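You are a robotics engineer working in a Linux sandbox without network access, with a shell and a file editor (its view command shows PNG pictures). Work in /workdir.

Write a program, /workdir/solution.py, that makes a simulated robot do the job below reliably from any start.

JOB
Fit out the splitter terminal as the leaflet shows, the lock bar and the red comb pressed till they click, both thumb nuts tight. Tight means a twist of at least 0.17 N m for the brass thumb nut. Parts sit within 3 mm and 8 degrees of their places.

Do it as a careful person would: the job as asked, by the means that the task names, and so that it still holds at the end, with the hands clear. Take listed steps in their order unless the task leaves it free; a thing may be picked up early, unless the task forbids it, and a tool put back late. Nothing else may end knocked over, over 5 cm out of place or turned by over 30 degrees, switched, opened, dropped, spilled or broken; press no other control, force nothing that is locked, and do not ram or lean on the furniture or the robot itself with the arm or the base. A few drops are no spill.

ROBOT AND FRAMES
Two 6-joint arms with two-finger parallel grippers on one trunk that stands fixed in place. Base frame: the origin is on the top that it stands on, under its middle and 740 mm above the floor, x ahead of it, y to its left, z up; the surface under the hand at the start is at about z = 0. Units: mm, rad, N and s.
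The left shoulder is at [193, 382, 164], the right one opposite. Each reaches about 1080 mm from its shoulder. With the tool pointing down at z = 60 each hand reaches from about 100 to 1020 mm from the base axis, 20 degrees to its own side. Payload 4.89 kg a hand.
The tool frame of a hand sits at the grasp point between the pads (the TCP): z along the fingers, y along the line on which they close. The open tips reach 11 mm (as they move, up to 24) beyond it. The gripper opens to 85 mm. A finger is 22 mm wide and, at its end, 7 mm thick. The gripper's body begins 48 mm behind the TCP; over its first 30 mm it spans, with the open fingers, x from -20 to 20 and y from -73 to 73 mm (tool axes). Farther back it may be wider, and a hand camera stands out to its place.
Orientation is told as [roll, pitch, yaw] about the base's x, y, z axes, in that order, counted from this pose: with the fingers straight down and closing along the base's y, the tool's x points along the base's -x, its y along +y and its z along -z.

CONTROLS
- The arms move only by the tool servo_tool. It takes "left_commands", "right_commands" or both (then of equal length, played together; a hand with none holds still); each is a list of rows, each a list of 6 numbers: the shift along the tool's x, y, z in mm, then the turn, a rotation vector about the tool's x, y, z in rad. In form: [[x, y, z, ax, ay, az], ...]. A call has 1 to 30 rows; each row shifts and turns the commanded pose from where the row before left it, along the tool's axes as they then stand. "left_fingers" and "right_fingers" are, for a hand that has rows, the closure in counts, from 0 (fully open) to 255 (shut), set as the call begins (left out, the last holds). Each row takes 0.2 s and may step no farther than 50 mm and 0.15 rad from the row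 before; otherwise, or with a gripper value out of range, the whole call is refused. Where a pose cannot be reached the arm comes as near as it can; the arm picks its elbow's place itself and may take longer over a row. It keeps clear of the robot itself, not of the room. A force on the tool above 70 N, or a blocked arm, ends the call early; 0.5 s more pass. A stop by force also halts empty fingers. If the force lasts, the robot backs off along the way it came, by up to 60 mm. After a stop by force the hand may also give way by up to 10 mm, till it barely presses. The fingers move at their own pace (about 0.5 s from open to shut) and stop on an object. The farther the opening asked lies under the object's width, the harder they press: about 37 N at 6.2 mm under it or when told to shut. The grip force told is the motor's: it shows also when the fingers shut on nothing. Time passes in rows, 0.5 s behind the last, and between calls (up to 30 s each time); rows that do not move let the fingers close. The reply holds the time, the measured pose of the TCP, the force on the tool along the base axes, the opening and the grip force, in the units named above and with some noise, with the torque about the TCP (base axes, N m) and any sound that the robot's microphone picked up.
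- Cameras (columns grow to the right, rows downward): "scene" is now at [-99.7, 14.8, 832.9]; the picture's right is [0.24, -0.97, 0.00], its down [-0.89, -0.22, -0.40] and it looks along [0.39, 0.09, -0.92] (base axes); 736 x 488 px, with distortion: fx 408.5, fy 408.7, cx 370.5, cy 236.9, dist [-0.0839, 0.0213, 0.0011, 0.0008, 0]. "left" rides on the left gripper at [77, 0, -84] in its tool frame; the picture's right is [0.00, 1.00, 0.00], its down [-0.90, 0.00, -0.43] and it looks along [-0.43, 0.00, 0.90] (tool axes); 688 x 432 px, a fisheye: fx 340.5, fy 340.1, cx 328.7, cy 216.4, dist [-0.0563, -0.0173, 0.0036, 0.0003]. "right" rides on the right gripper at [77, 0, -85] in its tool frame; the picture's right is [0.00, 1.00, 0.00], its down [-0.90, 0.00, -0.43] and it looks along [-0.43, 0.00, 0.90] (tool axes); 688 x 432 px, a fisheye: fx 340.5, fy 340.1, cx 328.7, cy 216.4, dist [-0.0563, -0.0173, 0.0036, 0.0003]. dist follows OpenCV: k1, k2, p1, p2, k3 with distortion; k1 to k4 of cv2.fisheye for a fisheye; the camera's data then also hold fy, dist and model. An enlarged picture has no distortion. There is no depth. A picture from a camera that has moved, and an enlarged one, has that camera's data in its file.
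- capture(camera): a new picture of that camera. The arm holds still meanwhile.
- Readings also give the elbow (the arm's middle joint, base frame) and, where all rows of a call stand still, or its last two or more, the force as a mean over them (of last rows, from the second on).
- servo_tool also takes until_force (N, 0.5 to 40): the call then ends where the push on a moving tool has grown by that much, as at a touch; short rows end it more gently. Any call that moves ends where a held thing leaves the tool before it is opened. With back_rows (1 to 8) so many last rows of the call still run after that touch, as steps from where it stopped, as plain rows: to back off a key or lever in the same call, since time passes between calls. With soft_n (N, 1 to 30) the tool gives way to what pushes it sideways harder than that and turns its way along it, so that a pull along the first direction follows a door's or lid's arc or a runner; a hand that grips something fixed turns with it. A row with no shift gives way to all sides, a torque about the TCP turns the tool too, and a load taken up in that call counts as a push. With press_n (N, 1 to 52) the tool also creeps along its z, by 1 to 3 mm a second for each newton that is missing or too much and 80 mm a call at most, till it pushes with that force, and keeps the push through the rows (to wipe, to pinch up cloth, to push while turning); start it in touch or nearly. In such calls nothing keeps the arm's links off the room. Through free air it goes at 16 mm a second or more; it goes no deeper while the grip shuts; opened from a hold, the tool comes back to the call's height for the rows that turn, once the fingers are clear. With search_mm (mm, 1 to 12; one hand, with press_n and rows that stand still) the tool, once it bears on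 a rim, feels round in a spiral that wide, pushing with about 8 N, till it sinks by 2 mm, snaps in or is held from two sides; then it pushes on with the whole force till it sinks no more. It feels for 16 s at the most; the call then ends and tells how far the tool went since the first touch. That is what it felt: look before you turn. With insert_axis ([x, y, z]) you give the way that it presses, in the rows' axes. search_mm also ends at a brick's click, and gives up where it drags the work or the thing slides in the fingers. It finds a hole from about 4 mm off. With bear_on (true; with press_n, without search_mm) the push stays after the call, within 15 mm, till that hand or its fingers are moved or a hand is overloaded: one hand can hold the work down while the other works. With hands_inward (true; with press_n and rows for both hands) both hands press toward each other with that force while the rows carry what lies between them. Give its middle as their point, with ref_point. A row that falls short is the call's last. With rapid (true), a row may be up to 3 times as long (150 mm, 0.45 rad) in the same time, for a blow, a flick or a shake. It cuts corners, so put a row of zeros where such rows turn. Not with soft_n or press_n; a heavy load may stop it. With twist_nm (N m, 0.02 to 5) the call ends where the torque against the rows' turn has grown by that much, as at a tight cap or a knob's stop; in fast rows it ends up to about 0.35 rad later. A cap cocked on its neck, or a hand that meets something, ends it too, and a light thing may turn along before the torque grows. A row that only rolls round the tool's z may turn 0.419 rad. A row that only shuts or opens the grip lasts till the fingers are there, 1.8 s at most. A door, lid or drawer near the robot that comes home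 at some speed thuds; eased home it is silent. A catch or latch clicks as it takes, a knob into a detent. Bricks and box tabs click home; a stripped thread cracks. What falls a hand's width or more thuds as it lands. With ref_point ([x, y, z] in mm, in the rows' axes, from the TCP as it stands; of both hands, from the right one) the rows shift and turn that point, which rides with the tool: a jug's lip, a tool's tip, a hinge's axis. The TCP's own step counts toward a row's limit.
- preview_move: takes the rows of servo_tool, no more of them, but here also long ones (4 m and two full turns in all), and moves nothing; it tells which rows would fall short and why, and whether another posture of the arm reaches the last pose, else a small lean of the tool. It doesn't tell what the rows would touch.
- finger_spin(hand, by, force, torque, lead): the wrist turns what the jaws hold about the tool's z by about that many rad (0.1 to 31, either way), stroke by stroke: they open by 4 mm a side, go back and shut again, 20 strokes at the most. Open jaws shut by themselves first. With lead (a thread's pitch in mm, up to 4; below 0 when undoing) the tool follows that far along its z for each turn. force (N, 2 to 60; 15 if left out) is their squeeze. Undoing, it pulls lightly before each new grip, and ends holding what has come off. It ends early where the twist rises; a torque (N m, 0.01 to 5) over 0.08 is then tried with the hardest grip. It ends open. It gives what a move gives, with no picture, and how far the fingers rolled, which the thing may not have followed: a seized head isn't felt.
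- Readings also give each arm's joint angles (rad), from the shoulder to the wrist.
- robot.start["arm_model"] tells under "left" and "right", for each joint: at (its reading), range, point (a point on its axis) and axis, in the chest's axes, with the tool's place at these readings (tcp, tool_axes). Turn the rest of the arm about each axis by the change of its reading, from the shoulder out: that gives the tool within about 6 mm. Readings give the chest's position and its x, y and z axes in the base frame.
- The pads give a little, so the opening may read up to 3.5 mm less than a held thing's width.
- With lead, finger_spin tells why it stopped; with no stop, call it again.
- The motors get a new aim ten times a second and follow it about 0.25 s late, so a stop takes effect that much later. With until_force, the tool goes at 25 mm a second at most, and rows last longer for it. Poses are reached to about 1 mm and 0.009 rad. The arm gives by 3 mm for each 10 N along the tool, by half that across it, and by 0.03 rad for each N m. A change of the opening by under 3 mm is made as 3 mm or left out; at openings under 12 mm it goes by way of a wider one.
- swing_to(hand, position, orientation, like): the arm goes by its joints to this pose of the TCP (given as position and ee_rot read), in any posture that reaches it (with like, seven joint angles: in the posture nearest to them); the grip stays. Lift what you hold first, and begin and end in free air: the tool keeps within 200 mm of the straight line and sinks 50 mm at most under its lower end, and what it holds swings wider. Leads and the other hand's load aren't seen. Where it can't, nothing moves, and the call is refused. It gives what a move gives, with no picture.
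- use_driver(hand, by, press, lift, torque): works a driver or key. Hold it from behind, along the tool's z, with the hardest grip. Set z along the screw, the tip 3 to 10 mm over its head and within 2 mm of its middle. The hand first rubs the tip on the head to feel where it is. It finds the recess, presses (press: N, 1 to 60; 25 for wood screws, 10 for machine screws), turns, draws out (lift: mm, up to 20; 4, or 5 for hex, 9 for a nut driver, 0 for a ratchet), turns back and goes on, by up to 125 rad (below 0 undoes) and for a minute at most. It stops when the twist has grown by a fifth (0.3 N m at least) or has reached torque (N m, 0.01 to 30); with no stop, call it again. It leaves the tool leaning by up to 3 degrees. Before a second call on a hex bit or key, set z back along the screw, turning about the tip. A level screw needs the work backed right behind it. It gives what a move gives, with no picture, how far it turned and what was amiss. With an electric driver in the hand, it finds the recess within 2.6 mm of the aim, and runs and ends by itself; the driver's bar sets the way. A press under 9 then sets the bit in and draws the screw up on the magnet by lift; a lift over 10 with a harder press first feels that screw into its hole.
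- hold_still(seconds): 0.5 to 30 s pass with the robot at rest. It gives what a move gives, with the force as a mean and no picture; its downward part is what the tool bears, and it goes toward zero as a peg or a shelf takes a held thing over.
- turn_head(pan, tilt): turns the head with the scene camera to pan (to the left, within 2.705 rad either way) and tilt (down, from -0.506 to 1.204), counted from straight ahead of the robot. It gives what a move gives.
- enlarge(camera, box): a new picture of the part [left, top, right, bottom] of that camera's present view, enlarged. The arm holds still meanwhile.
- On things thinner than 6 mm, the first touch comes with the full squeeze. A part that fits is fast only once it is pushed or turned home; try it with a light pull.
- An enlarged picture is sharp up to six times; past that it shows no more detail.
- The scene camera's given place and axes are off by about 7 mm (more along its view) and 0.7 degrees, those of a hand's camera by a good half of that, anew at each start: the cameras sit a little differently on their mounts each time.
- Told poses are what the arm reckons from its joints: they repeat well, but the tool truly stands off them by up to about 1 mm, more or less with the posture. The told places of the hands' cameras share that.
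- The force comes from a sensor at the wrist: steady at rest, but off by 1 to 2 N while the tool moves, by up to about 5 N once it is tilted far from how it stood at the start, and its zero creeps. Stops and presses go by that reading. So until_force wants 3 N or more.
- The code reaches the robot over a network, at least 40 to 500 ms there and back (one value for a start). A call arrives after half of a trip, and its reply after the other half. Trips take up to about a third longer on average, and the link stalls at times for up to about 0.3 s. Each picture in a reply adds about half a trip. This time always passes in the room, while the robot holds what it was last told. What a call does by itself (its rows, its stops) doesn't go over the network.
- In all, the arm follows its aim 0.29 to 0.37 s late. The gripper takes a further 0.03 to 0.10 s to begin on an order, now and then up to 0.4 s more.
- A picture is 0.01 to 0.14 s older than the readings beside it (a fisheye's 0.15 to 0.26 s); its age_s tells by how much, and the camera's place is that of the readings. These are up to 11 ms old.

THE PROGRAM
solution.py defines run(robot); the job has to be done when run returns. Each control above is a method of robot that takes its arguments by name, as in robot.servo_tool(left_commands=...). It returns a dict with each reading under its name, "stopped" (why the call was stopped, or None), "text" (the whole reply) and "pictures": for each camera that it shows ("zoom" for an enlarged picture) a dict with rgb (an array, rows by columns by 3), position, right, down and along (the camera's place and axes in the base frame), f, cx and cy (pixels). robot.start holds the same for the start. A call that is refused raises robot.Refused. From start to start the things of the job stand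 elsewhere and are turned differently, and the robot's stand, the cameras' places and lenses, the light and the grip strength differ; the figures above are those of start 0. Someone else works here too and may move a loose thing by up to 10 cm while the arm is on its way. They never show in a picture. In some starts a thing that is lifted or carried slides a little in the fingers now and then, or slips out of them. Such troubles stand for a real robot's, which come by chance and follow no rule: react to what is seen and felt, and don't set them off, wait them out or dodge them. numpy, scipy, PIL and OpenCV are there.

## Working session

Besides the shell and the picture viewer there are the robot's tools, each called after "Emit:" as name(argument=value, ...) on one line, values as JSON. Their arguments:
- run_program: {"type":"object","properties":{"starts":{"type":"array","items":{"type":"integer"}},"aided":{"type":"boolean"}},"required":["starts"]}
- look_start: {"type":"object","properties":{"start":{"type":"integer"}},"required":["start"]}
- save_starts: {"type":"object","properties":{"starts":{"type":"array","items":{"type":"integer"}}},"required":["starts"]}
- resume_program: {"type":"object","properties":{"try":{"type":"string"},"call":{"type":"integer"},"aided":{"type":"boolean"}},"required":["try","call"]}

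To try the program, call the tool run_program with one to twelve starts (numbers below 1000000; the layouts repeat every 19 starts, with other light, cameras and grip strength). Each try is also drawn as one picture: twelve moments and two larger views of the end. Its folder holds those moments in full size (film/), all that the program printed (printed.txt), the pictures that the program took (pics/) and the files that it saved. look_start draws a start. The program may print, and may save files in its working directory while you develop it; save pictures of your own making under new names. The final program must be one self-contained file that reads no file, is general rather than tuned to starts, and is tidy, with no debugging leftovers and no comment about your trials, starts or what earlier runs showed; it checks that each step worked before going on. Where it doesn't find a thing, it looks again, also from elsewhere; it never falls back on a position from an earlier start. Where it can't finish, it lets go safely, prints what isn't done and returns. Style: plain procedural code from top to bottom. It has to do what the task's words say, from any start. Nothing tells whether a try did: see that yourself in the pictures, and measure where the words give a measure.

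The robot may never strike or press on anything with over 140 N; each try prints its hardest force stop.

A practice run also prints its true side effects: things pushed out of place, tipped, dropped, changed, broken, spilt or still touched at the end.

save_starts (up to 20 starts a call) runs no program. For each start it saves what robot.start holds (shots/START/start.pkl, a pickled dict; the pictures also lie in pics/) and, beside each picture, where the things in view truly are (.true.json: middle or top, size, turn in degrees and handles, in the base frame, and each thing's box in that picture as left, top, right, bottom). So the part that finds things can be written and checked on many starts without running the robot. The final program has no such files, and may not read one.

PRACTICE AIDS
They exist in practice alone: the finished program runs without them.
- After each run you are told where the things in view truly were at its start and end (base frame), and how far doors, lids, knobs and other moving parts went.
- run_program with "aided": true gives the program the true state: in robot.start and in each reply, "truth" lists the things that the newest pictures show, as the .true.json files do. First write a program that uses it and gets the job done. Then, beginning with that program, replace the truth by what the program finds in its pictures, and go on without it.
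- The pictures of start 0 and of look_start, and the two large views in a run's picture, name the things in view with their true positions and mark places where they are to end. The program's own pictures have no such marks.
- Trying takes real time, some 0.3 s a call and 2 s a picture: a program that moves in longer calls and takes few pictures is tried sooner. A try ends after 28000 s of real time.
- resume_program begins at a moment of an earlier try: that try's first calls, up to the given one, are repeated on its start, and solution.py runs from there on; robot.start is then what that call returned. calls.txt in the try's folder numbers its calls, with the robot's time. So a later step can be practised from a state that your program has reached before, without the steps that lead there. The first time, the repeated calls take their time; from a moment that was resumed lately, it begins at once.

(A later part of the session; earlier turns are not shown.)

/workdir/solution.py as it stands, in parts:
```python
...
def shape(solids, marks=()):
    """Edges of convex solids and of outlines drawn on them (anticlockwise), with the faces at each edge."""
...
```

Emit:
run_program(starts=[70,71,73,74,75,76,77,78,79,80,81,82])

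```text
start 70: the program ran to its end; ended at 1392 s after 533 calls; force stops 0; side effects: none; picture: runs/044_start70/film.png
truly, at the start (base frame, mm): black splitter block middle [189.0, 323.0, 7.0], turned 93.0 degrees; green duplex adapter middle [388.0, 107.0, 5.0], turned 7.0 degrees; green duplex adapter middle [242.0, 100.0, 5.0], turned -138.0 degrees; green duplex adapter middle [457.0, 392.0, 5.0], turned -88.0 degrees; green duplex adapter middle [233.0, 209.0, 5.0], turned -66.0 degrees; blue duplex adapter middle [161.0, -109.0, 5.0], turned -157.0 degrees; blue duplex adapter middle [85.0, 72.0, 5.0], turned -36.0 degrees; routing drum middle [589.0, 190.0, 10.0], turned 122.0 degrees; cable grommet middle [301.0, 151.0, 8.0], turned -166.0 degrees; tray spacer middle [472.0, -513.0, 9.0], turned -49.0 degrees; routing drum middle [144.0, -26.0, 10.0], turned -149.0 degrees; cable grommet middle [162.0, 105.0, 8.0], turned 159.0 degrees; tray spacer middle [319.0, -655.0, 9.0], turned 4.0 degrees; cream splice cassette middle [241.0, -510.0, 6.0], turned 169.0 degrees; clear cassette cover middle [434.0, -441.0, 8.0], turned -13.0 degrees; orange lock bar middle [454.0, -121.0, 5.0], turned -101.0 degrees
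truly, at the end (base frame, mm): black splitter block middle [335.0, -120.0, 11.0], turned 90.0 degrees; green duplex adapter middle [252.0, -57.0, 19.0], turned 90.0 degrees; green duplex adapter middle [252.0, -99.0, 19.0], turned -90.0 degrees; green duplex adapter middle [252.0, -141.0, 19.0], turned 90.0 degrees; green duplex adapter middle [252.0, -15.0, 19.0], turned -90.0 degrees; blue duplex adapter middle [252.0, -183.0, 19.0], turned 90.0 degrees; blue duplex adapter middle [252.0, -225.0, 19.0], turned -90.0 degrees; routing drum middle [335.0, -15.0, 14.0], turned -103.0 degrees; cable grommet middle [398.0, -75.0, 22.0], turned 90.0 degrees; tray spacer middle [335.0, -178.0, 13.0], turned 159.0 degrees; routing drum middle [335.0, -225.0, 14.0], turned -81.0 degrees; cable grommet middle [398.0, -165.0, 22.0], turned -90.0 degrees; cream splice cassette middle [336.0, -120.0, 28.0], turned 90.0 degrees; clear cassette cover middle [335.0, -119.0, 41.0], turned -90.0 degrees; orange lock bar middle [252.0, -120.0, 29.0], turned -90.0 degrees; brass thumb nut middle [335.0, -178.0, 46.0], turned 53.0 degrees
The terminal is fitted out.

start 71: the program ran to its end; ended at 1307 s after 488 calls; force stops 0; side effects: none; picture: runs/044_start71/film.png
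truly, at the start (base frame, mm): black splitter block middle [429.0, 298.0, 7.0], turned 115.0 degrees; green duplex adapter middle [338.0, 360.0, 5.0], turned 83.0 degrees; green duplex adapter middle [267.0, 392.0, 5.0], turned -161.0 degrees; green duplex adapter middle [322.0, 421.0, 5.0], turned 75.0 degrees; green duplex adapter middle [168.0, 117.0, 5.0], turned 80.0 degrees; blue duplex adapter middle [337.0, 279.0, 5.0], turned 54.0 degrees; blue duplex adapter middle [147.0, 196.0, 5.0], turned -8.0 degrees; routing drum middle [547.0, 403.0, 10.0], turned -22.0 degrees; cable grommet middle [160.0, 345.0, 8.0], turned -123.0 degrees; tray spacer middle [281.0, -316.0, 9.0], turned -105.0 degrees; routing drum middle [435.0, 571.0, 10.0], turned -103.0 degrees; cable grommet middle [204.0, 409.0, 8.0], turned 44.0 degrees; tray spacer middle [199.0, -50.0, 9.0], turned -50.0 degrees; cream splice cassette middle [153.0, -276.0, 6.0], turned 97.0 degrees; clear cassette cover middle [335.0, -184.0, 8.0], turned -68.0 degrees; orange lock bar middle [467.0, 27.0, 5.0], turned -92.0 degrees
truly, at the end (base frame, mm): black splitter block middle [335.0, 79.0, 11.0], turned 90.0 degrees; green duplex adapter middle [252.0, 142.0, 19.0], turned 90.0 degrees; green duplex adapter middle [252.0, 59.0, 19.0], turned -90.0 degrees; green duplex adapter middle [252.0, 100.0, 19.0], turned 90.0 degrees; green duplex adapter middle [252.0, 184.0, 19.0], turned 90.0 degrees; blue duplex adapter middle [252.0, 17.0, 19.0], turned -90.0 degrees; blue duplex adapter middle [252.0, -25.0, 19.0], turned 90.0 degrees; routing drum middle [335.0, -26.0, 14.0], turned -162.0 degrees; cable grommet middle [399.0, 34.0, 22.0], turned -90.0 degrees; routing drum middle [335.0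, 185.0, 14.0], turned -13.0 degrees; cable grommet middle [398.0, 125.0, 22.0], turned -90.0 degrees; tray spacer middle [335.0, 138.0, 13.0], turned -139.0 degrees; cream splice cassette middle [335.0, 80.0, 27.0], turned 90.0 degrees; clear cassette cover middle [335.0, 80.0, 40.0], turned -90.0 degrees; orange lock bar middle [252.0, 80.0, 29.0], turned -90.0 degrees; brass thumb nut middle [335.0, 22.0, 45.0], turned 4.0 degrees
The terminal is fitted out.

start 73: the program ran to its end; ended at 1644 s after 587 calls; force stops 0; side effects: none; picture: runs/044_start73/film.png
truly, at the start (base frame, mm): black splitter block middle [346.0, 282.0, 7.0], turned -128.0 degrees; green duplex adapter middle [237.0, 80.0, 5.0], turned 76.0 degrees; green duplex adapter middle [424.0, 173.0, 5.0], turned -122.0 degrees; green duplex adapter middle [451.0, 7.0, 5.0], turned 32.0 degrees; green duplex adapter middle [279.0, 395.0, 5.0], turned -71.0 degrees; blue duplex adapter middle [97.0, -44.0, 5.0], turned -156.0 degrees; blue duplex adapter middle [652.0, 189.0, 5.0], turned -69.0 degrees; routing drum middle [348.0, 169.0, 10.0], turned -42.0 degrees; tray spacer middle [568.0, -440.0, 9.0], turned -12.0 degrees; routing drum middle [115.0, 142.0, 10.0], turned -140.0 degrees; cable grommet middle [362.0, 390.0, 8.0], turned 31.0 degrees; tray spacer middle [239.0, -565.0, 9.0], turned 31.0 degrees; cream splice cassette middle [214.0, -368.0, 6.0], turned -105.0 degrees; clear cassette cover middle [322.0, -385.0, 8.0], turned -97.0 degrees; orange lock bar middle [433.0, -195.0, 5.0], turned -96.0 degrees; brass thumb nut middle [395.0, -389.0, 9.0], turned 92.0 degrees
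truly, at the end (base frame, mm): black splitter block middle [335.0, -121.0, 11.0], turned -90.0 degrees; green duplex adapter middle [252.0, -58.0, 19.0], turned 90.0 degrees; green duplex adapter middle [252.0, -16.0, 19.0], turned 90.0 degrees; green duplex adapter middle [252.0, -100.0, 19.0], turned 90.0 degrees; green duplex adapter middle [252.0, -141.0, 19.0], turned 90.0 degrees; blue duplex adapter middle [252.0, -225.0, 19.0], turned -90.0 degrees; blue duplex adapter middle [252.0, -183.0, 19.0], turned 90.0 degrees; routing drum middle [335.0, -225.0, 14.0], turned 138.0 degrees; cable grommet middle [399.0, -165.0, 22.0], turned 90.0 degrees; tray spacer middle [336.0, -62.0, 13.0], turned 112.0 degrees; routing drum middle [335.0, -16.0, 14.0], turned 107.0 degrees; cable grommet middle [399.0, -75.0, 22.0], turned 90.0 degrees; cream splice cassette middle [335.0, -121.0, 27.0], turned -90.0 degrees; clear cassette cover middle [335.0, -120.0, 40.0], turned -90.0 degrees; orange lock bar middle [252.0, -120.0, 29.0], turned -90.0 degrees; brass thumb nut middle [335.0, -62.0, 45.0], turned 62.0 degrees
The terminal is fitted out.

start 74: the program ran to its end; ended at 1339 s after 474 calls; force stops 0; side effects: none; picture: runs/044_start74/film.png
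truly, at the start (base frame, mm): black splitter block middle [303.0, 231.0, 7.0], turned -146.0 degrees; green duplex adapter middle [457.0, 365.0, 5.0], turned -6.0 degrees; green duplex adapter middle [340.0, 342.0, 5.0], turned 1.0 degrees; green duplex adapter middle [187.0, 379.0, 5.0], turned 72.0 degrees; green duplex adapter middle [83.0, 162.0, 5.0], turned -179.0 degrees; blue duplex adapter middle [280.0, 484.0, 5.0], turned 1.0 degrees; blue duplex adapter middle [174.0, 76.0, 5.0], turned -138.0 degrees; routing drum middle [112.0, 286.0, 10.0], turned 90.0 degrees; cable grommet middle [430.0, 314.0, 8.0], turned -3.0 degrees; tray spacer middle [432.0, 73.0, 9.0], turned -152.0 degrees; routing drum middle [631.0, 283.0, 10.0], turned 108.0 degrees; cable grommet middle [404.0, 192.0, 8.0], turned 122.0 degrees; tray spacer middle [213.0, -368.0, 9.0], turned -72.0 degrees; cream splice cassette middle [61.0, -211.0, 6.0], turned -159.0 degrees; clear cassette cover middle [277.0, -291.0, 8.0], turned -84.0 degrees; orange lock bar middle [427.0, -94.0, 5.0], turned -96.0 degrees
truly, at the end (base frame, mm): black splitter block middle [335.0, -21.0, 11.0], turned -90.0 degrees; green duplex adapter middle [252.0, 84.0, 19.0], turned 90.0 degrees; green duplex adapter middle [252.0, 42.0, 19.0], turned -90.0 degrees; green duplex adapter middle [252.0, -41.0, 19.0], turned -90.0 degrees; green duplex adapter middle [252.0, 1.0, 19.0], turned 90.0 degrees; blue duplex adapter middle [252.0, -125.0, 19.0], turned 90.0 degrees; blue duplex adapter middle [252.0, -83.0, 19.0], turned -90.0 degrees; routing drum middle [335.0, -126.0, 14.0], turned -157.0 degrees; cable grommet middle [399.0, -65.0, 22.0], turned -90.0 degrees; tray spacer middle [335.0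, 38.0, 13.0], turned -69.0 degrees; routing drum middle [336.0, 85.0, 14.0], turned -139.0 degrees; cable grommet middle [398.0, 25.0, 22.0], turned -90.0 degrees; cream splice cassette middle [335.0, -20.0, 27.0], turned -90.0 degrees; clear cassette cover middle [336.0, -20.0, 40.0], turned -90.0 degrees; orange lock bar middle [252.0, -20.0, 29.0], turned -90.0 degrees; brass thumb nut middle [335.0, -78.0, 45.0], turned 130.0 degrees
The terminal is fitted out.

start 75: the program ran to its end; ended at 1243 s after 446 calls; force stops 0; side effects: none; picture: runs/044_start75/film.png
truly, at the start (base frame, mm): black splitter block middle [257.0, 136.0, 7.0], turned -171.0 degrees; green duplex adapter middle [146.0, 64.0, 5.0], turned -20.0 degrees; green duplex adapter middle [440.0, 288.0, 5.0], turned 138.0 degrees; green duplex adapter middle [373.0, 143.0, 5.0], turned -20.0 degrees; green duplex adapter middle [226.0, 411.0, 5.0], turned -40.0 degrees; blue duplex adapter middle [534.0, 160.0, 5.0], turned 170.0 degrees; blue duplex adapter middle [137.0, -62.0, 5.0], turned -124.0 degrees; routing drum middle [526.0, 267.0, 10.0], turned 156.0 degrees; cable grommet middle [226.0, 61.0, 8.0], turned 64.0 degrees; tray spacer middle [464.0, -400.0, 9.0], turned -160.0 degrees; routing drum middle [301.0, 282.0, 10.0], turned 52.0 degrees; cable grommet middle [431.0, 381.0, 8.0], turned -141.0 degrees; tray spacer middle [194.0, -357.0, 9.0], turned 77.0 degrees; cream splice cassette middle [230.0, -528.0, 6.0], turned 35.0 degrees; clear cassette cover middle [332.0, -369.0, 8.0], turned -92.0 degrees; orange lock bar middle [411.0, -129.0, 5.0], turned -89.0 degrees
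truly, at the end (base frame, mm): black splitter block middle [335.0, -120.0, 11.0], turned 90.0 degrees; green duplex adapter middle [252.0, -99.0, 19.0], turned -90.0 degrees; green duplex adapter middle [252.0, -57.0, 19.0], turned 90.0 degrees; green duplex adapter middle [252.0, -15.0, 19.0], turned 90.0 degrees; green duplex adapter middle [252.0, -141.0, 19.0], turned -90.0 degrees; blue duplex adapter middle [252.0, -183.0, 19.0], turned 90.0 degrees; blue duplex adapter middle [252.0, -225.0, 19.0], turned 90.0 degrees; routing drum middle [335.0, -225.0, 14.0], turned -1.0 degrees; cable grommet middle [399.0, -165.0, 22.0], turned -90.0 degrees; tray spacer middle [335.0, -62.0, 13.0], turned -139.0 degrees; routing drum middle [335.0, -15.0, 14.0], turned -106.0 degrees; cable grommet middle [399.0, -75.0, 22.0], turned -90.0 degrees; tray spacer middle [335.0, -178.0, 13.0], turned -104.0 degrees; cream splice cassette middle [336.0, -120.0, 28.0], turned 90.0 degrees; clear cassette cover middle [335.0, -119.0, 41.0], turned -90.0 degrees; orange lock bar middle [252.0, -120.0, 29.0], turned -90.0 degrees
The terminal is fitted out.

start 76: the program ran to its end; ended at 1426 s after 544 calls; force stops 0; side effects: none; picture: runs/044_start76/film.png
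truly, at the start (base frame, mm): black splitter block middle [367.0, 321.0, 7.0], turned 76.0 degrees; green duplex adapter middle [204.0, 509.0, 5.0], turned 152.0 degrees; green duplex adapter middle [169.0, 364.0, 5.0], turned 51.0 degrees; green duplex adapter middle [121.0, 235.0, 5.0], turned 17.0 degrees; green duplex adapter middle [266.0, 648.0, 5.0], turned -1.0 degrees; blue duplex adapter middle [304.0, 584.0, 5.0], turned -170.0 degrees; blue duplex adapter middle [118.0, 39.0, 5.0], turned 71.0 degrees; routing drum middle [399.0, 438.0, 10.0], turned -151.0 degrees; cable grommet middle [9.0, 201.0, 8.0], turned 78.0 degrees; tray spacer middle [472.0, -168.0, 9.0], turned -99.0 degrees; routing drum middle [467.0, 550.0, 10.0], turned 18.0 degrees; cable grommet middle [254.0, 320.0, 8.0], turned 130.0 degrees; tray spacer middle [216.0, -224.0, 9.0], turned -40.0 degrees; cream splice cassette middle [80.0, -146.0, 6.0], turned -85.0 degrees; clear cassette cover middle [307.0, -137.0, 8.0], turned -87.0 degrees; orange lock bar middle [387.0, 110.0, 5.0], turned -84.0 degrees
truly, at the end (base frame, mm): black splitter block middle [285.0, 129.0, 11.0], turned -90.0 degrees; green duplex adapter middle [202.0, 150.0, 19.0], turned 90.0 degrees; green duplex adapter middle [202.0, 109.0, 19.0], turned 90.0 degrees; green duplex adapter middle [202.0, 234.0, 19.0], turned -90.0 degrees; green duplex adapter middle [202.0, 192.0, 19.0], turned 90.0 degrees; blue duplex adapter middle [202.0, 67.0, 19.0], turned -90.0 degrees; blue duplex adapter middle [202.0, 25.0, 19.0], turned 90.0 degrees; routing drum middle [285.0, 235.0, 14.0], turned 6.0 degrees; cable grommet middle [349.0, 85.0, 22.0], turned -90.0 degrees; tray spacer middle [285.0,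 188.0, 13.0], turned -1.0 degrees; routing drum middle [285.0, 25.0, 14.0], turned -118.0 degrees; cable grommet middle [349.0, 175.0, 22.0], turned -90.0 degrees; cream splice cassette middle [285.0, 130.0, 27.0], turned -90.0 degrees; clear cassette cover middle [285.0, 130.0, 40.0], turned -90.0 degrees; orange lock bar middle [202.0, 130.0, 29.0], turned -90.0 degrees; brass thumb nut middle [285.0, 72.0, 45.0], turned 17.0 degrees
The terminal is fitted out.

start 77: the program ran to its end; ended at 1211 s after 464 calls; force stops 0; side effects: none; picture: runs/044_start77/film.png
truly, at the start (base frame, mm): black splitter block middle [373.0, 363.0, 7.0], turned -141.0 degrees; green duplex adapter middle [430.0, 235.0, 5.0], turned 157.0 degrees; green duplex adapter middle [154.0, 191.0, 5.0], turned 54.0 degrees; green duplex adapter middle [230.0, 217.0, 5.0], turned -124.0 degrees; green duplex adapter middle [269.0, 145.0, 5.0], turned -68.0 degrees; blue duplex adapter middle [182.0, -35.0, 5.0], turned -100.0 degrees; blue duplex adapter middle [558.0, 362.0, 5.0], turned 164.0 degrees; routing drum middle [342.0, 181.0, 10.0], turned 130.0 degrees; cable grommet middle [114.0, 274.0, 8.0], turned 146.0 degrees; tray spacer middle [404.0, -447.0, 9.0], turned -135.0 degrees; routing drum middle [184.0, 80.0, 10.0], turned 29.0 degrees; cable grommet middle [249.0, 302.0, 8.0], turned 48.0 degrees; tray spacer middle [358.0, -503.0, 9.0], turned -58.0 degrees; cream splice cassette middle [100.0, -181.0, 6.0], turned -6.0 degrees; clear cassette cover middle [296.0, -390.0, 8.0], turned -83.0 degrees; orange lock bar middle [454.0, -41.0, 5.0], turned -79.0 degrees
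truly, at the end (base frame, mm): black splitter block middle [335.0, -120.0, 11.0], turned -90.0 degrees; green duplex adapter middle [252.0, -100.0, 19.0], turned 90.0 degrees; green duplex adapter middle [252.0, -141.0, 19.0], turned -90.0 degrees; green duplex adapter middle [252.0, -58.0, 19.0], turned -90.0 degrees; green duplex adapter middle [252.0, -16.0, 19.0], turned 90.0 degrees; blue duplex adapter middle [252.0, -183.0, 19.0], turned 90.0 degrees; blue duplex adapter middle [252.0, -225.0, 19.0], turned 90.0 degrees; routing drum middle [335.0, -225.0, 14.0], turned -5.0 degrees; cable grommet middle [399.0, -165.0, 22.0], turned -90.0 degrees; tray spacer middle [335.0, -178.0, 13.0], turned 136.0 degrees; routing drum middle [335.0, -16.0, 14.0], turned 142.0 degrees; cable grommet middle [398.0, -75.0, 22.0], turned -90.0 degrees; tray spacer middle [335.0, -62.0, 13.0], turned -124.0 degrees; cream splice cassette middle [335.0, -120.0, 28.0], turned -90.0 degrees; clear cassette cover middle [334.0, -120.0, 41.0], turned -90.0 degrees; orange lock bar middle [252.0, -120.0, 29.0], turned -90.0 degrees
The terminal is fitted out.

start 78: the program ran to its end; ended at 1827 s after 662 calls; force stops 1, the hardest at 70 N; side effects: none; picture: runs/044_start78/film.png
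truly, at the start (base frame, mm): black splitter block middle [578.0, 356.0, 7.0], turned 178.0 degrees; green duplex adapter middle [101.0, 16.0, 5.0], turned -67.0 degrees; green duplex adapter middle [289.0, 264.0, 5.0], turned 114.0 degrees; green duplex adapter middle [346.0, 272.0, 5.0], turned 82.0 degrees; green duplex adapter middle [349.0, 191.0, 5.0], turned 121.0 degrees; blue duplex adapter middle [153.0, 259.0, 5.0], turned -66.0 degrees; blue duplex adapter middle [234.0, 345.0, 5.0], turned -72.0 degrees; routing drum middle [454.0, 323.0, 10.0], turned 79.0 degrees; cable grommet middle [476.0, 242.0, 8.0], turned -154.0 degrees; tray spacer middle [273.0, -337.0, 9.0], turned 150.0 degrees; routing drum middle [132.0, 147.0, 10.0], turned 152.0 degrees; cable grommet middle [362.0, 390.0, 8.0], turned 29.0 degrees; tray spacer middle [243.0, -451.0, 9.0], turned -70.0 degrees; cream splice cassette middle [192.0, -324.0, 6.0], turned -68.0 degrees; clear cassette cover middle [341.0, -281.0, 8.0], turned -87.0 degrees; orange lock bar middle [458.0, 74.0, 5.0], turned 99.0 degrees
truly, at the end (base frame, mm): black splitter block middle [335.0, -20.0, 11.0], turned -90.0 degrees; green duplex adapter middle [252.0, -41.0, 19.0], turned 91.0 degrees; green duplex adapter middle [252.0, 43.0, 19.0], turned 90.0 degrees; green duplex adapter middle [252.0, 1.0, 19.0], turned 90.0 degrees; green duplex adapter middle [252.0, 85.0, 19.0], turned 90.0 degrees; blue duplex adapter middle [252.0, -125.0, 19.0], turned -90.0 degrees; blue duplex adapter middle [252.0, -83.0, 19.0], turned -89.0 degrees; routing drum middle [335.0, -125.0, 14.0], turned 13.0 degrees; cable grommet middle [398.0, -65.0, 22.0], turned 90.0 degrees; routing drum middle [335.0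, 85.0, 14.0], turned 41.0 degrees; cable grommet middle [398.0, 25.0, 22.0], turned 90.0 degrees; cream splice cassette middle [335.0, -19.0, 27.0], turned -90.0 degrees; clear cassette cover middle [335.0, -20.0, 40.0], turned -90.0 degrees; orange lock bar middle [252.0, -20.0, 29.0], turned -90.0 degrees; brass thumb nut middle [335.0, -78.0, 45.0], turned 125.0 degrees; brass thumb nut middle [335.0, 38.0, 45.0], turned 148.0 degrees
The terminal is fitted out.

start 79: the program ran to its end; ended at 1909 s after 611 calls; force stops 0; side effects: none; picture: runs/044_start79/film.png
truly, at the start (base frame, mm): black splitter block middle [463.0, 370.0, 7.0], turned -97.0 degrees; green duplex adapter middle [242.0, 105.0, 5.0], turned -166.0 degrees; green duplex adapter middle [251.0, 299.0, 5.0], turned -99.0 degrees; green duplex adapter middle [281.0, 362.0, 5.0], turned 163.0 degrees; green duplex adapter middle [90.0, -39.0, 5.0], turned -46.0 degrees; blue duplex adapter middle [63.0, 127.0, 5.0], turned 12.0 degrees; blue duplex adapter middle [563.0, 237.0, 5.0], turned 152.0 degrees; routing drum middle [329.0, 212.0, 10.0], turned 112.0 degrees; cable grommet middle [358.0, 148.0, 8.0], turned 52.0 degrees; tray spacer middle [438.0, -203.0, 9.0], turned -131.0 degrees; routing drum middle [455.0, 243.0, 10.0], turned 6.0 degrees; cable grommet middle [373.0, 358.0, 8.0], turned -83.0 degrees; tray spacer middle [211.0, -595.0, 9.0], turned 178.0 degrees; cream splice cassette middle [118.0, -196.0, 6.0], turned -38.0 degrees; clear cassette cover middle [399.0, -452.0, 8.0], turned 58.0 degrees; orange lock bar middle [444.0, 11.0, 5.0], turned -87.0 degrees
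truly, at the end (base frame, mm): black splitter block middle [335.0, -71.0, 11.0], turned -90.0 degrees; green duplex adapter middle [252.0, -50.0, 19.0], turned 90.0 degrees; green duplex adapter middle [252.0, 35.0, 19.0], turned -90.0 degrees; green duplex adapter middle [252.0, -7.0, 19.0], turned -90.0 degrees; green duplex adapter middle [252.0, -92.0, 19.0], turned 90.0 degrees; blue duplex adapter middle [252.0, -133.0, 19.0], turned -90.0 degrees; blue duplex adapter middle [252.0, -175.0, 19.0], turned 90.0 degrees; routing drum middle [335.0, 34.0, 14.0], turned -158.0 degrees; cable grommet middle [398.0, -115.0, 22.0], turned 90.0 degrees; tray spacer middle [335.0, -12.0, 13.0], turned -41.0 degrees; routing drum middle [335.0, -176.0, 14.0], turned 6.0 degrees; cable grommet middle [398.0, -25.0, 22.0], turned -90.0 degrees; cream splice cassette middle [335.0, -70.0, 27.0], turned -90.0 degrees; clear cassette cover middle [335.0, -70.0, 40.0], turned 90.0 degrees; orange lock bar middle [252.0, -70.0, 29.0], turned -90.0 degrees; brass thumb nut middle [335.0, -12.0, 45.0], turned -137.0 degrees
The terminal is fitted out.

start 80: the program ran to its end; ended at 1205 s after 464 calls; force stops 0; side effects: none; picture: runs/044_start80/film.png
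truly, at the start (base frame, mm): black splitter block middle [499.0, 276.0, 7.0], turned -135.0 degrees; green duplex adapter middle [116.0, 159.0, 5.0], turned 142.0 degrees; green duplex adapter middle [303.0, 181.0, 5.0], turned 88.0 degrees; green duplex adapter middle [589.0, 319.0, 5.0], turned -20.0 degrees; green duplex adapter middle [280.0, 440.0, 5.0], turned -10.0 degrees; blue duplex adapter middle [133.0, 58.0, 5.0], turned 114.0 degrees; blue duplex adapter middle [149.0, 234.0, 5.0], turned 110.0 degrees; routing drum middle [346.0, 252.0, 10.0], turned -92.0 degrees; cable grommet middle [437.0, 395.0, 8.0], turned -144.0 degrees; tray spacer middle [295.0, -348.0, 9.0], turned 37.0 degrees; routing drum middle [259.0, 363.0, 10.0], turned 93.0 degrees; cable grommet middle [201.0, 426.0, 8.0], turned -77.0 degrees; tray spacer middle [493.0, -369.0, 9.0], turned -86.0 degrees; cream splice cassette middle [196.0, -235.0, 6.0], turned 144.0 degrees; clear cassette cover middle [391.0, -314.0, 8.0], turned 121.0 degrees; orange lock bar middle [448.0, 33.0, 5.0], turned 75.0 degrees
truly, at the end (base frame, mm): black splitter block middle [335.0, -20.0, 11.0], turned -90.0 degrees; green duplex adapter middle [252.0, 85.0, 19.0], turned 90.0 degrees; green duplex adapter middle [252.0, 43.0, 19.0], turned 90.0 degrees; green duplex adapter middle [252.0, 1.0, 19.0], turned -90.0 degrees; green duplex adapter middle [252.0, -41.0, 19.0], turned 90.0 degrees; blue duplex adapter middle [252.0, -125.0, 19.0], turned 89.0 degrees; blue duplex adapter middle [252.0, -83.0, 19.0], turned -90.0 degrees; routing drum middle [335.0, 84.0, 14.0], turned -136.0 degrees; cable grommet middle [399.0, 25.0, 22.0], turned -90.0 degrees; routing drum middle [335.0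, -125.0, 14.0], turned -133.0 degrees; cable grommet middle [399.0, -65.0, 22.0], turned 90.0 degrees; cream splice cassette middle [335.0, -20.0, 28.0], turned 90.0 degrees; clear cassette cover middle [335.0, -21.0, 40.0], turned 90.0 degrees; orange lock bar middle [252.0, -20.0, 29.0], turned 90.0 degrees; brass thumb nut middle [335.0, 38.0, 45.0], turned -146.0 degrees; brass thumb nut middle [335.0, -78.0, 45.0], turned -166.0 degrees
The terminal is fitted out.

start 81: the program ran to its end; ended at 1119 s after 459 calls; force stops 0; side effects: none; picture: runs/044_start81/film.png
truly, at the start (base frame, mm): black splitter block middle [562.0, 263.0, 7.0], turned 173.0 degrees; green duplex adapter middle [105.0, 255.0, 5.0], turned -140.0 degrees; green duplex adapter middle [200.0, 142.0, 5.0], turned -23.0 degrees; green duplex adapter middle [198.0, 226.0, 5.0], turned -24.0 degrees; green duplex adapter middle [548.0, 370.0, 5.0], turned -114.0 degrees; blue duplex adapter middle [319.0, 396.0, 5.0], turned 65.0 degrees; blue duplex adapter middle [281.0, 222.0, 5.0], turned 90.0 degrees; routing drum middle [357.0, 293.0, 10.0], turned -176.0 degrees; cable grommet middle [236.0, 418.0, 8.0], turned 161.0 degrees; tray spacer middle [362.0, -461.0, 9.0], turned 166.0 degrees; routing drum middle [405.0, 380.0, 10.0], turned -14.0 degrees; cable grommet middle [233.0, 316.0, 8.0], turned 125.0 degrees; tray spacer middle [166.0, -131.0, 9.0], turned -73.0 degrees; cream splice cassette middle [37.0, -239.0, 6.0], turned 138.0 degrees; clear cassette cover middle [370.0, -178.0, 8.0], turned -6.0 degrees; orange lock bar middle [456.0, 18.0, 5.0], turned -91.0 degrees
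truly, at the end (base frame, mm): black splitter block middle [335.0, 30.0, 11.0], turned 90.0 degrees; green duplex adapter middle [252.0, 9.0, 19.0], turned -90.0 degrees; green duplex adapter middle [252.0, 51.0, 19.0], turned -90.0 degrees; green duplex adapter middle [252.0, 93.0, 19.0], turned -90.0 degrees; green duplex adapter middle [252.0, 134.0, 19.0], turned -90.0 degrees; blue duplex adapter middle [252.0, -75.0, 19.0], turned -90.0 degrees; blue duplex adapter middle [252.0, -33.0, 19.0], turned -90.0 degrees; routing drum middle [335.0, -76.0, 14.0], turned -176.0 degrees; cable grommet middle [399.0, -15.0, 22.0], turned -90.0 degrees; routing drum middle [335.0, 135.0, 14.0], turned 9.0 degrees; cable grommet middle [398.0, 75.0, 22.0], turned 90.0 degrees; cream splice cassette middle [336.0, 29.0, 28.0], turned 90.0 degrees; clear cassette cover middle [335.0, 29.0, 41.0], turned 90.0 degrees; orange lock bar middle [252.0, 30.0, 29.0], turned -90.0 degrees; brass thumb nut middle [335.0, 88.0, 46.0], turned -37.0 degrees; brass thumb nut middle [335.0, -28.0, 46.0], turned -109.0 degrees
The terminal is fitted out.

start 82: the program ran to its end; ended at 1423 s after 566 calls; force stops 0; side effects: none; picture: runs/044_start82/film.png
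truly, at the start (base frame, mm): black splitter block middle [522.0, 395.0, 7.0], turned -156.0 degrees; green duplex adapter middle [430.0, 425.0, 5.0], turned -67.0 degrees; green duplex adapter middle [283.0, 467.0, 5.0], turned 27.0 degrees; green duplex adapter middle [108.0, 285.0, 5.0], turned -2.0 degrees; green duplex adapter middle [162.0, 85.0, 5.0], turned 174.0 degrees; blue duplex adapter middle [413.0, 543.0, 5.0], turned 13.0 degrees; blue duplex adapter middle [211.0, 248.0, 5.0], turned 114.0 degrees; routing drum middle [570.0, 310.0, 10.0], turned 98.0 degrees; cable grommet middle [290.0, 218.0, 8.0], turned 60.0 degrees; tray spacer middle [166.0, -118.0, 9.0], turned -132.0 degrees; routing drum middle [358.0, 345.0, 10.0], turned 113.0 degrees; cable grommet middle [466.0, 244.0, 8.0], turned 176.0 degrees; tray spacer middle [113.0, 25.0, 9.0], turned -179.0 degrees; cream splice cassette middle [313.0, -225.0, 6.0], turned -109.0 degrees; clear cassette cover middle [410.0, -379.0, 8.0], turned 9.0 degrees; orange lock bar middle [448.0, -70.0, 5.0], turned -92.0 degrees
truly, at the end (base frame, mm): black splitter block middle [335.0, 29.0, 11.0], turned -90.0 degrees; green duplex adapter middle [252.0, 93.0, 19.0], turned -90.0 degrees; green duplex adapter middle [252.0, 51.0, 19.0], turned -90.0 degrees; green duplex adapter middle [252.0, 9.0, 19.0], turned 90.0 degrees; green duplex adapter middle [252.0, 134.0, 19.0], turned -90.0 degrees; blue duplex adapter middle [252.0, -75.0, 19.0], turned -90.0 degrees; blue duplex adapter middle [252.0, -33.0, 19.0], turned -90.0 degrees; routing drum middle [335.0, 134.0, 14.0], turned -60.0 degrees; cable grommet middle [399.0, 75.0, 22.0], turned 90.0 degrees; tray spacer middle [335.0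, 88.0, 13.0], turned 138.0 degrees; routing drum middle [335.0, -75.0, 14.0], turned -158.0 degrees; cable grommet middle [398.0, -16.0, 22.0], turned 90.0 degrees; tray spacer middle [335.0, -28.0, 13.0], turned -67.0 degrees; cream splice cassette middle [335.0, 30.0, 28.0], turned -90.0 degrees; clear cassette cover middle [335.0, 31.0, 41.0], turned 90.0 degrees; orange lock bar middle [252.0, 30.0, 29.0], turned -90.0 degrees
The terminal is fitted out.
```

```bash
cd /workdir; md5sum solution.py; ls runs/044_start78 runs/044_start78/film; ls runs/044_start78/pics | wc -l; ls runs/044_start78/pics | tail -6; tail -25 runs/044_start78/calls.txt | cut -c1-260; cat runs/044_start78/printed.txt
```

```text
e39858f2b3f75bce7320b12941ce50fc  solution.py
runs/044_start78:
calls.txt
film
film.png
pics
printed.txt
solution.py

runs/044_start78/film:
00_0s.png
01_47s.png
02_95s.png
03_158s.png
04_225s.png
05_408s.png
06_604s.png
07_874s.png
08_1023s.png
09_1264s.png
10_1511s.png
11_1827s.png
280
703_zoom.json
703_zoom.png
708_zoom.json
708_zoom.png
712_zoom.json
712_zoom.png
638 1608.9 s finger_spin
639 1621.9 s finger_spin
640 1622.9 s servo_tool
641 1624.1 s servo_tool
642 1627.8 s servo_tool
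643 1628.8 s servo_tool
644 1628.9 s enlarge
645 1631.9 s servo_tool
646 1633.9 s servo_tool
647 1635.1 s servo_tool
648 1636.7 s servo_tool
649 1636.8 s enlarge
650 1638.5 s servo_tool
651 1642.6 s servo_tool
652 1644.0 s servo_tool
653 1644.1 s enlarge
654 1645.9 s servo_tool
655 1648.8 s servo_tool
656 1710.7 s finger_spin
657 1773.5 s finger_spin
658 1809.6 s finger_spin
659 1821.6 s finger_spin
660 1822.6 s servo_tool
661 1823.8 s servo_tool
662 1827.4 s servo_tool
The terminal is fitted out.
```

View /workdir/runs/044_start78/film.png

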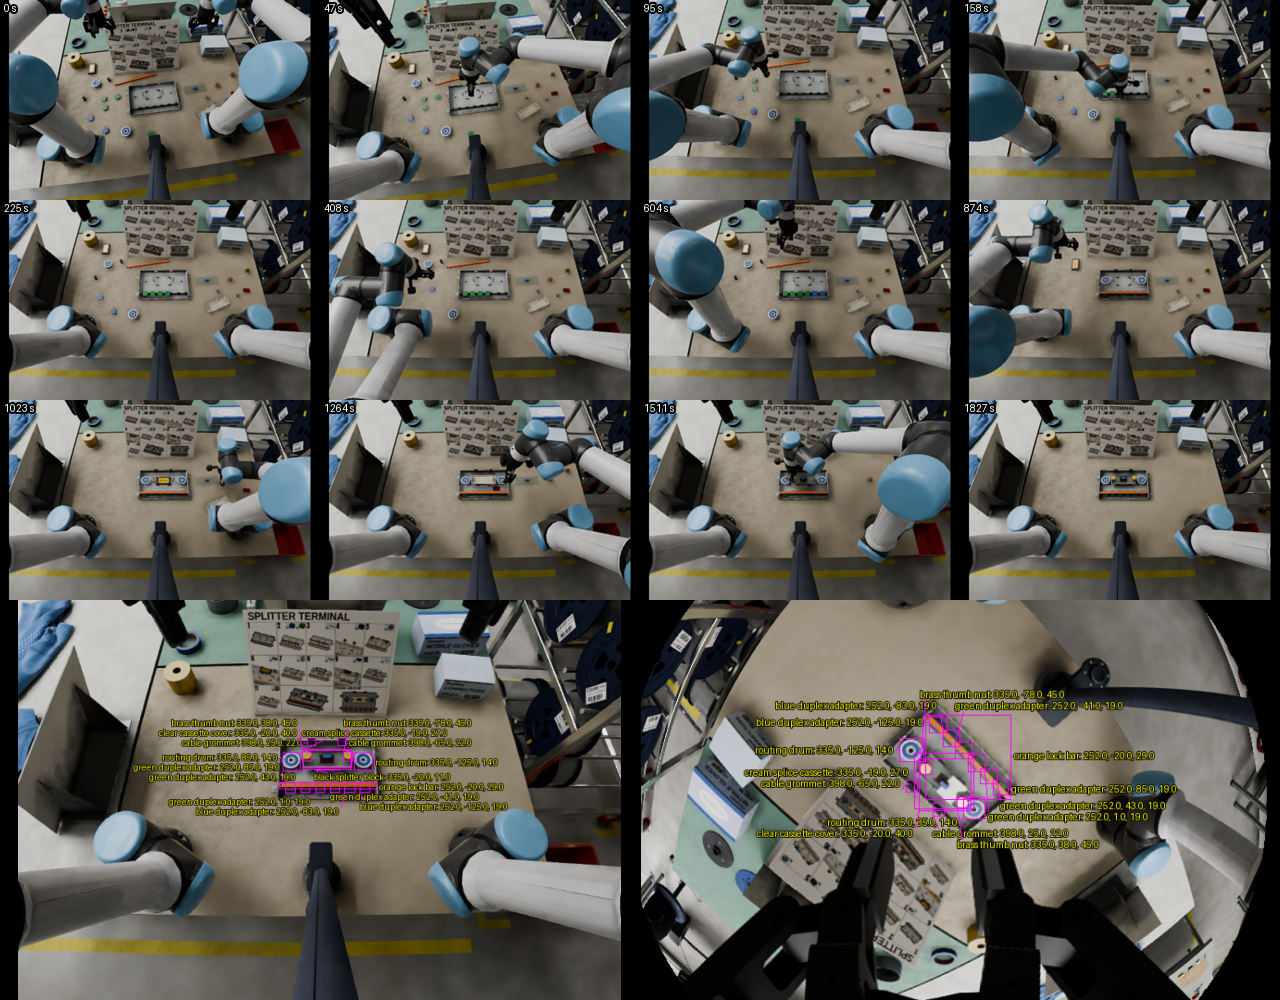

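```bash
cd /workdir; cat > tools/end.py <<'E'
import sys,glob,cv2,numpy as np,os
A=[];B=[]
for d in sorted(glob.glob('/workdir/runs/%s_*'%sys.argv[1])):
    s=d.split('start')[1];g=lambda im:(255*(im/255.)**.7).astype(np.uint8)
    im=cv2.imread(sorted(glob.glob(d+'/film/*.png'))[-1]);h,w=im.shape[:2]
    a=cv2.resize(g(im[int(h*.12):int(h*.78),int(w*.18):int(w*.82)]),(520,356),interpolation=cv2.INTER_CUBIC)
    z=sorted(glob.glob(d+'/pics/*_zoom.png'))
    b=np.hstack([cv2.resize(g(cv2.imread(f)),(260,260),interpolation=cv2.INTER_AREA) for f in (z[-7],z[-1])])
    for x in (a,b): cv2.putText(x,s,(5,22),0,.8,(0,255,255),2)
    A.append(a);B.append(b)
    c=[l.split() for l in open(d+'/calls.txt')];sp=[(float(x[1])-float(p[1])) for p,x in zip(c,c[1:]) if x[-1]=='finger_spin']
    print(s,open(d+'/printed.txt').read().strip(),[round(t) for t in sp],os.system('cmp -s %s/solution.py /workdir/solution.py'%d))
for L,n in((A,'a'),(B,'b')):
    while len(L)%3: L.append(0*L[0])
    cv2.imwrite('/workdir/v/%s.png'%n,np.vstack([np.hstack(L[i:i+3]) for i in range(0,len(L),3)]))
E
python tools/end.py 044
```

```text
70 The terminal is fitted out. [66, 58, 11, 62, 69, 12] 0
71 The terminal is fitted out. [63, 62, 32, 12, 62, 61, 35, 12] 0
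73 The terminal is fitted out. [66, 63, 34, 12, 62, 61, 36, 12] 0
74 The terminal is fitted out. [64, 63, 33, 12, 62, 62, 35, 12] 0
75 The terminal is fitted out. [66, 58, 12, 62, 70, 12] 0
76 The terminal is fitted out. [66, 63, 34, 13, 62, 62, 36, 12] 0
77 The terminal is fitted out. [65, 58, 12, 64, 70, 13] 0
78 The terminal is fitted out. [66, 64, 34, 13, 62, 63, 36, 12] 0
79 The terminal is fitted out. [64, 62, 33, 12, 61, 62, 35, 12] 0
80 The terminal is fitted out. [63, 62, 24, 12, 62, 61, 36, 12] 0
81 The terminal is fitted out. [63, 57, 12, 60, 68, 12] 0
82 The terminal is fitted out. [64, 56, 12, 62, 66, 11] 0
```

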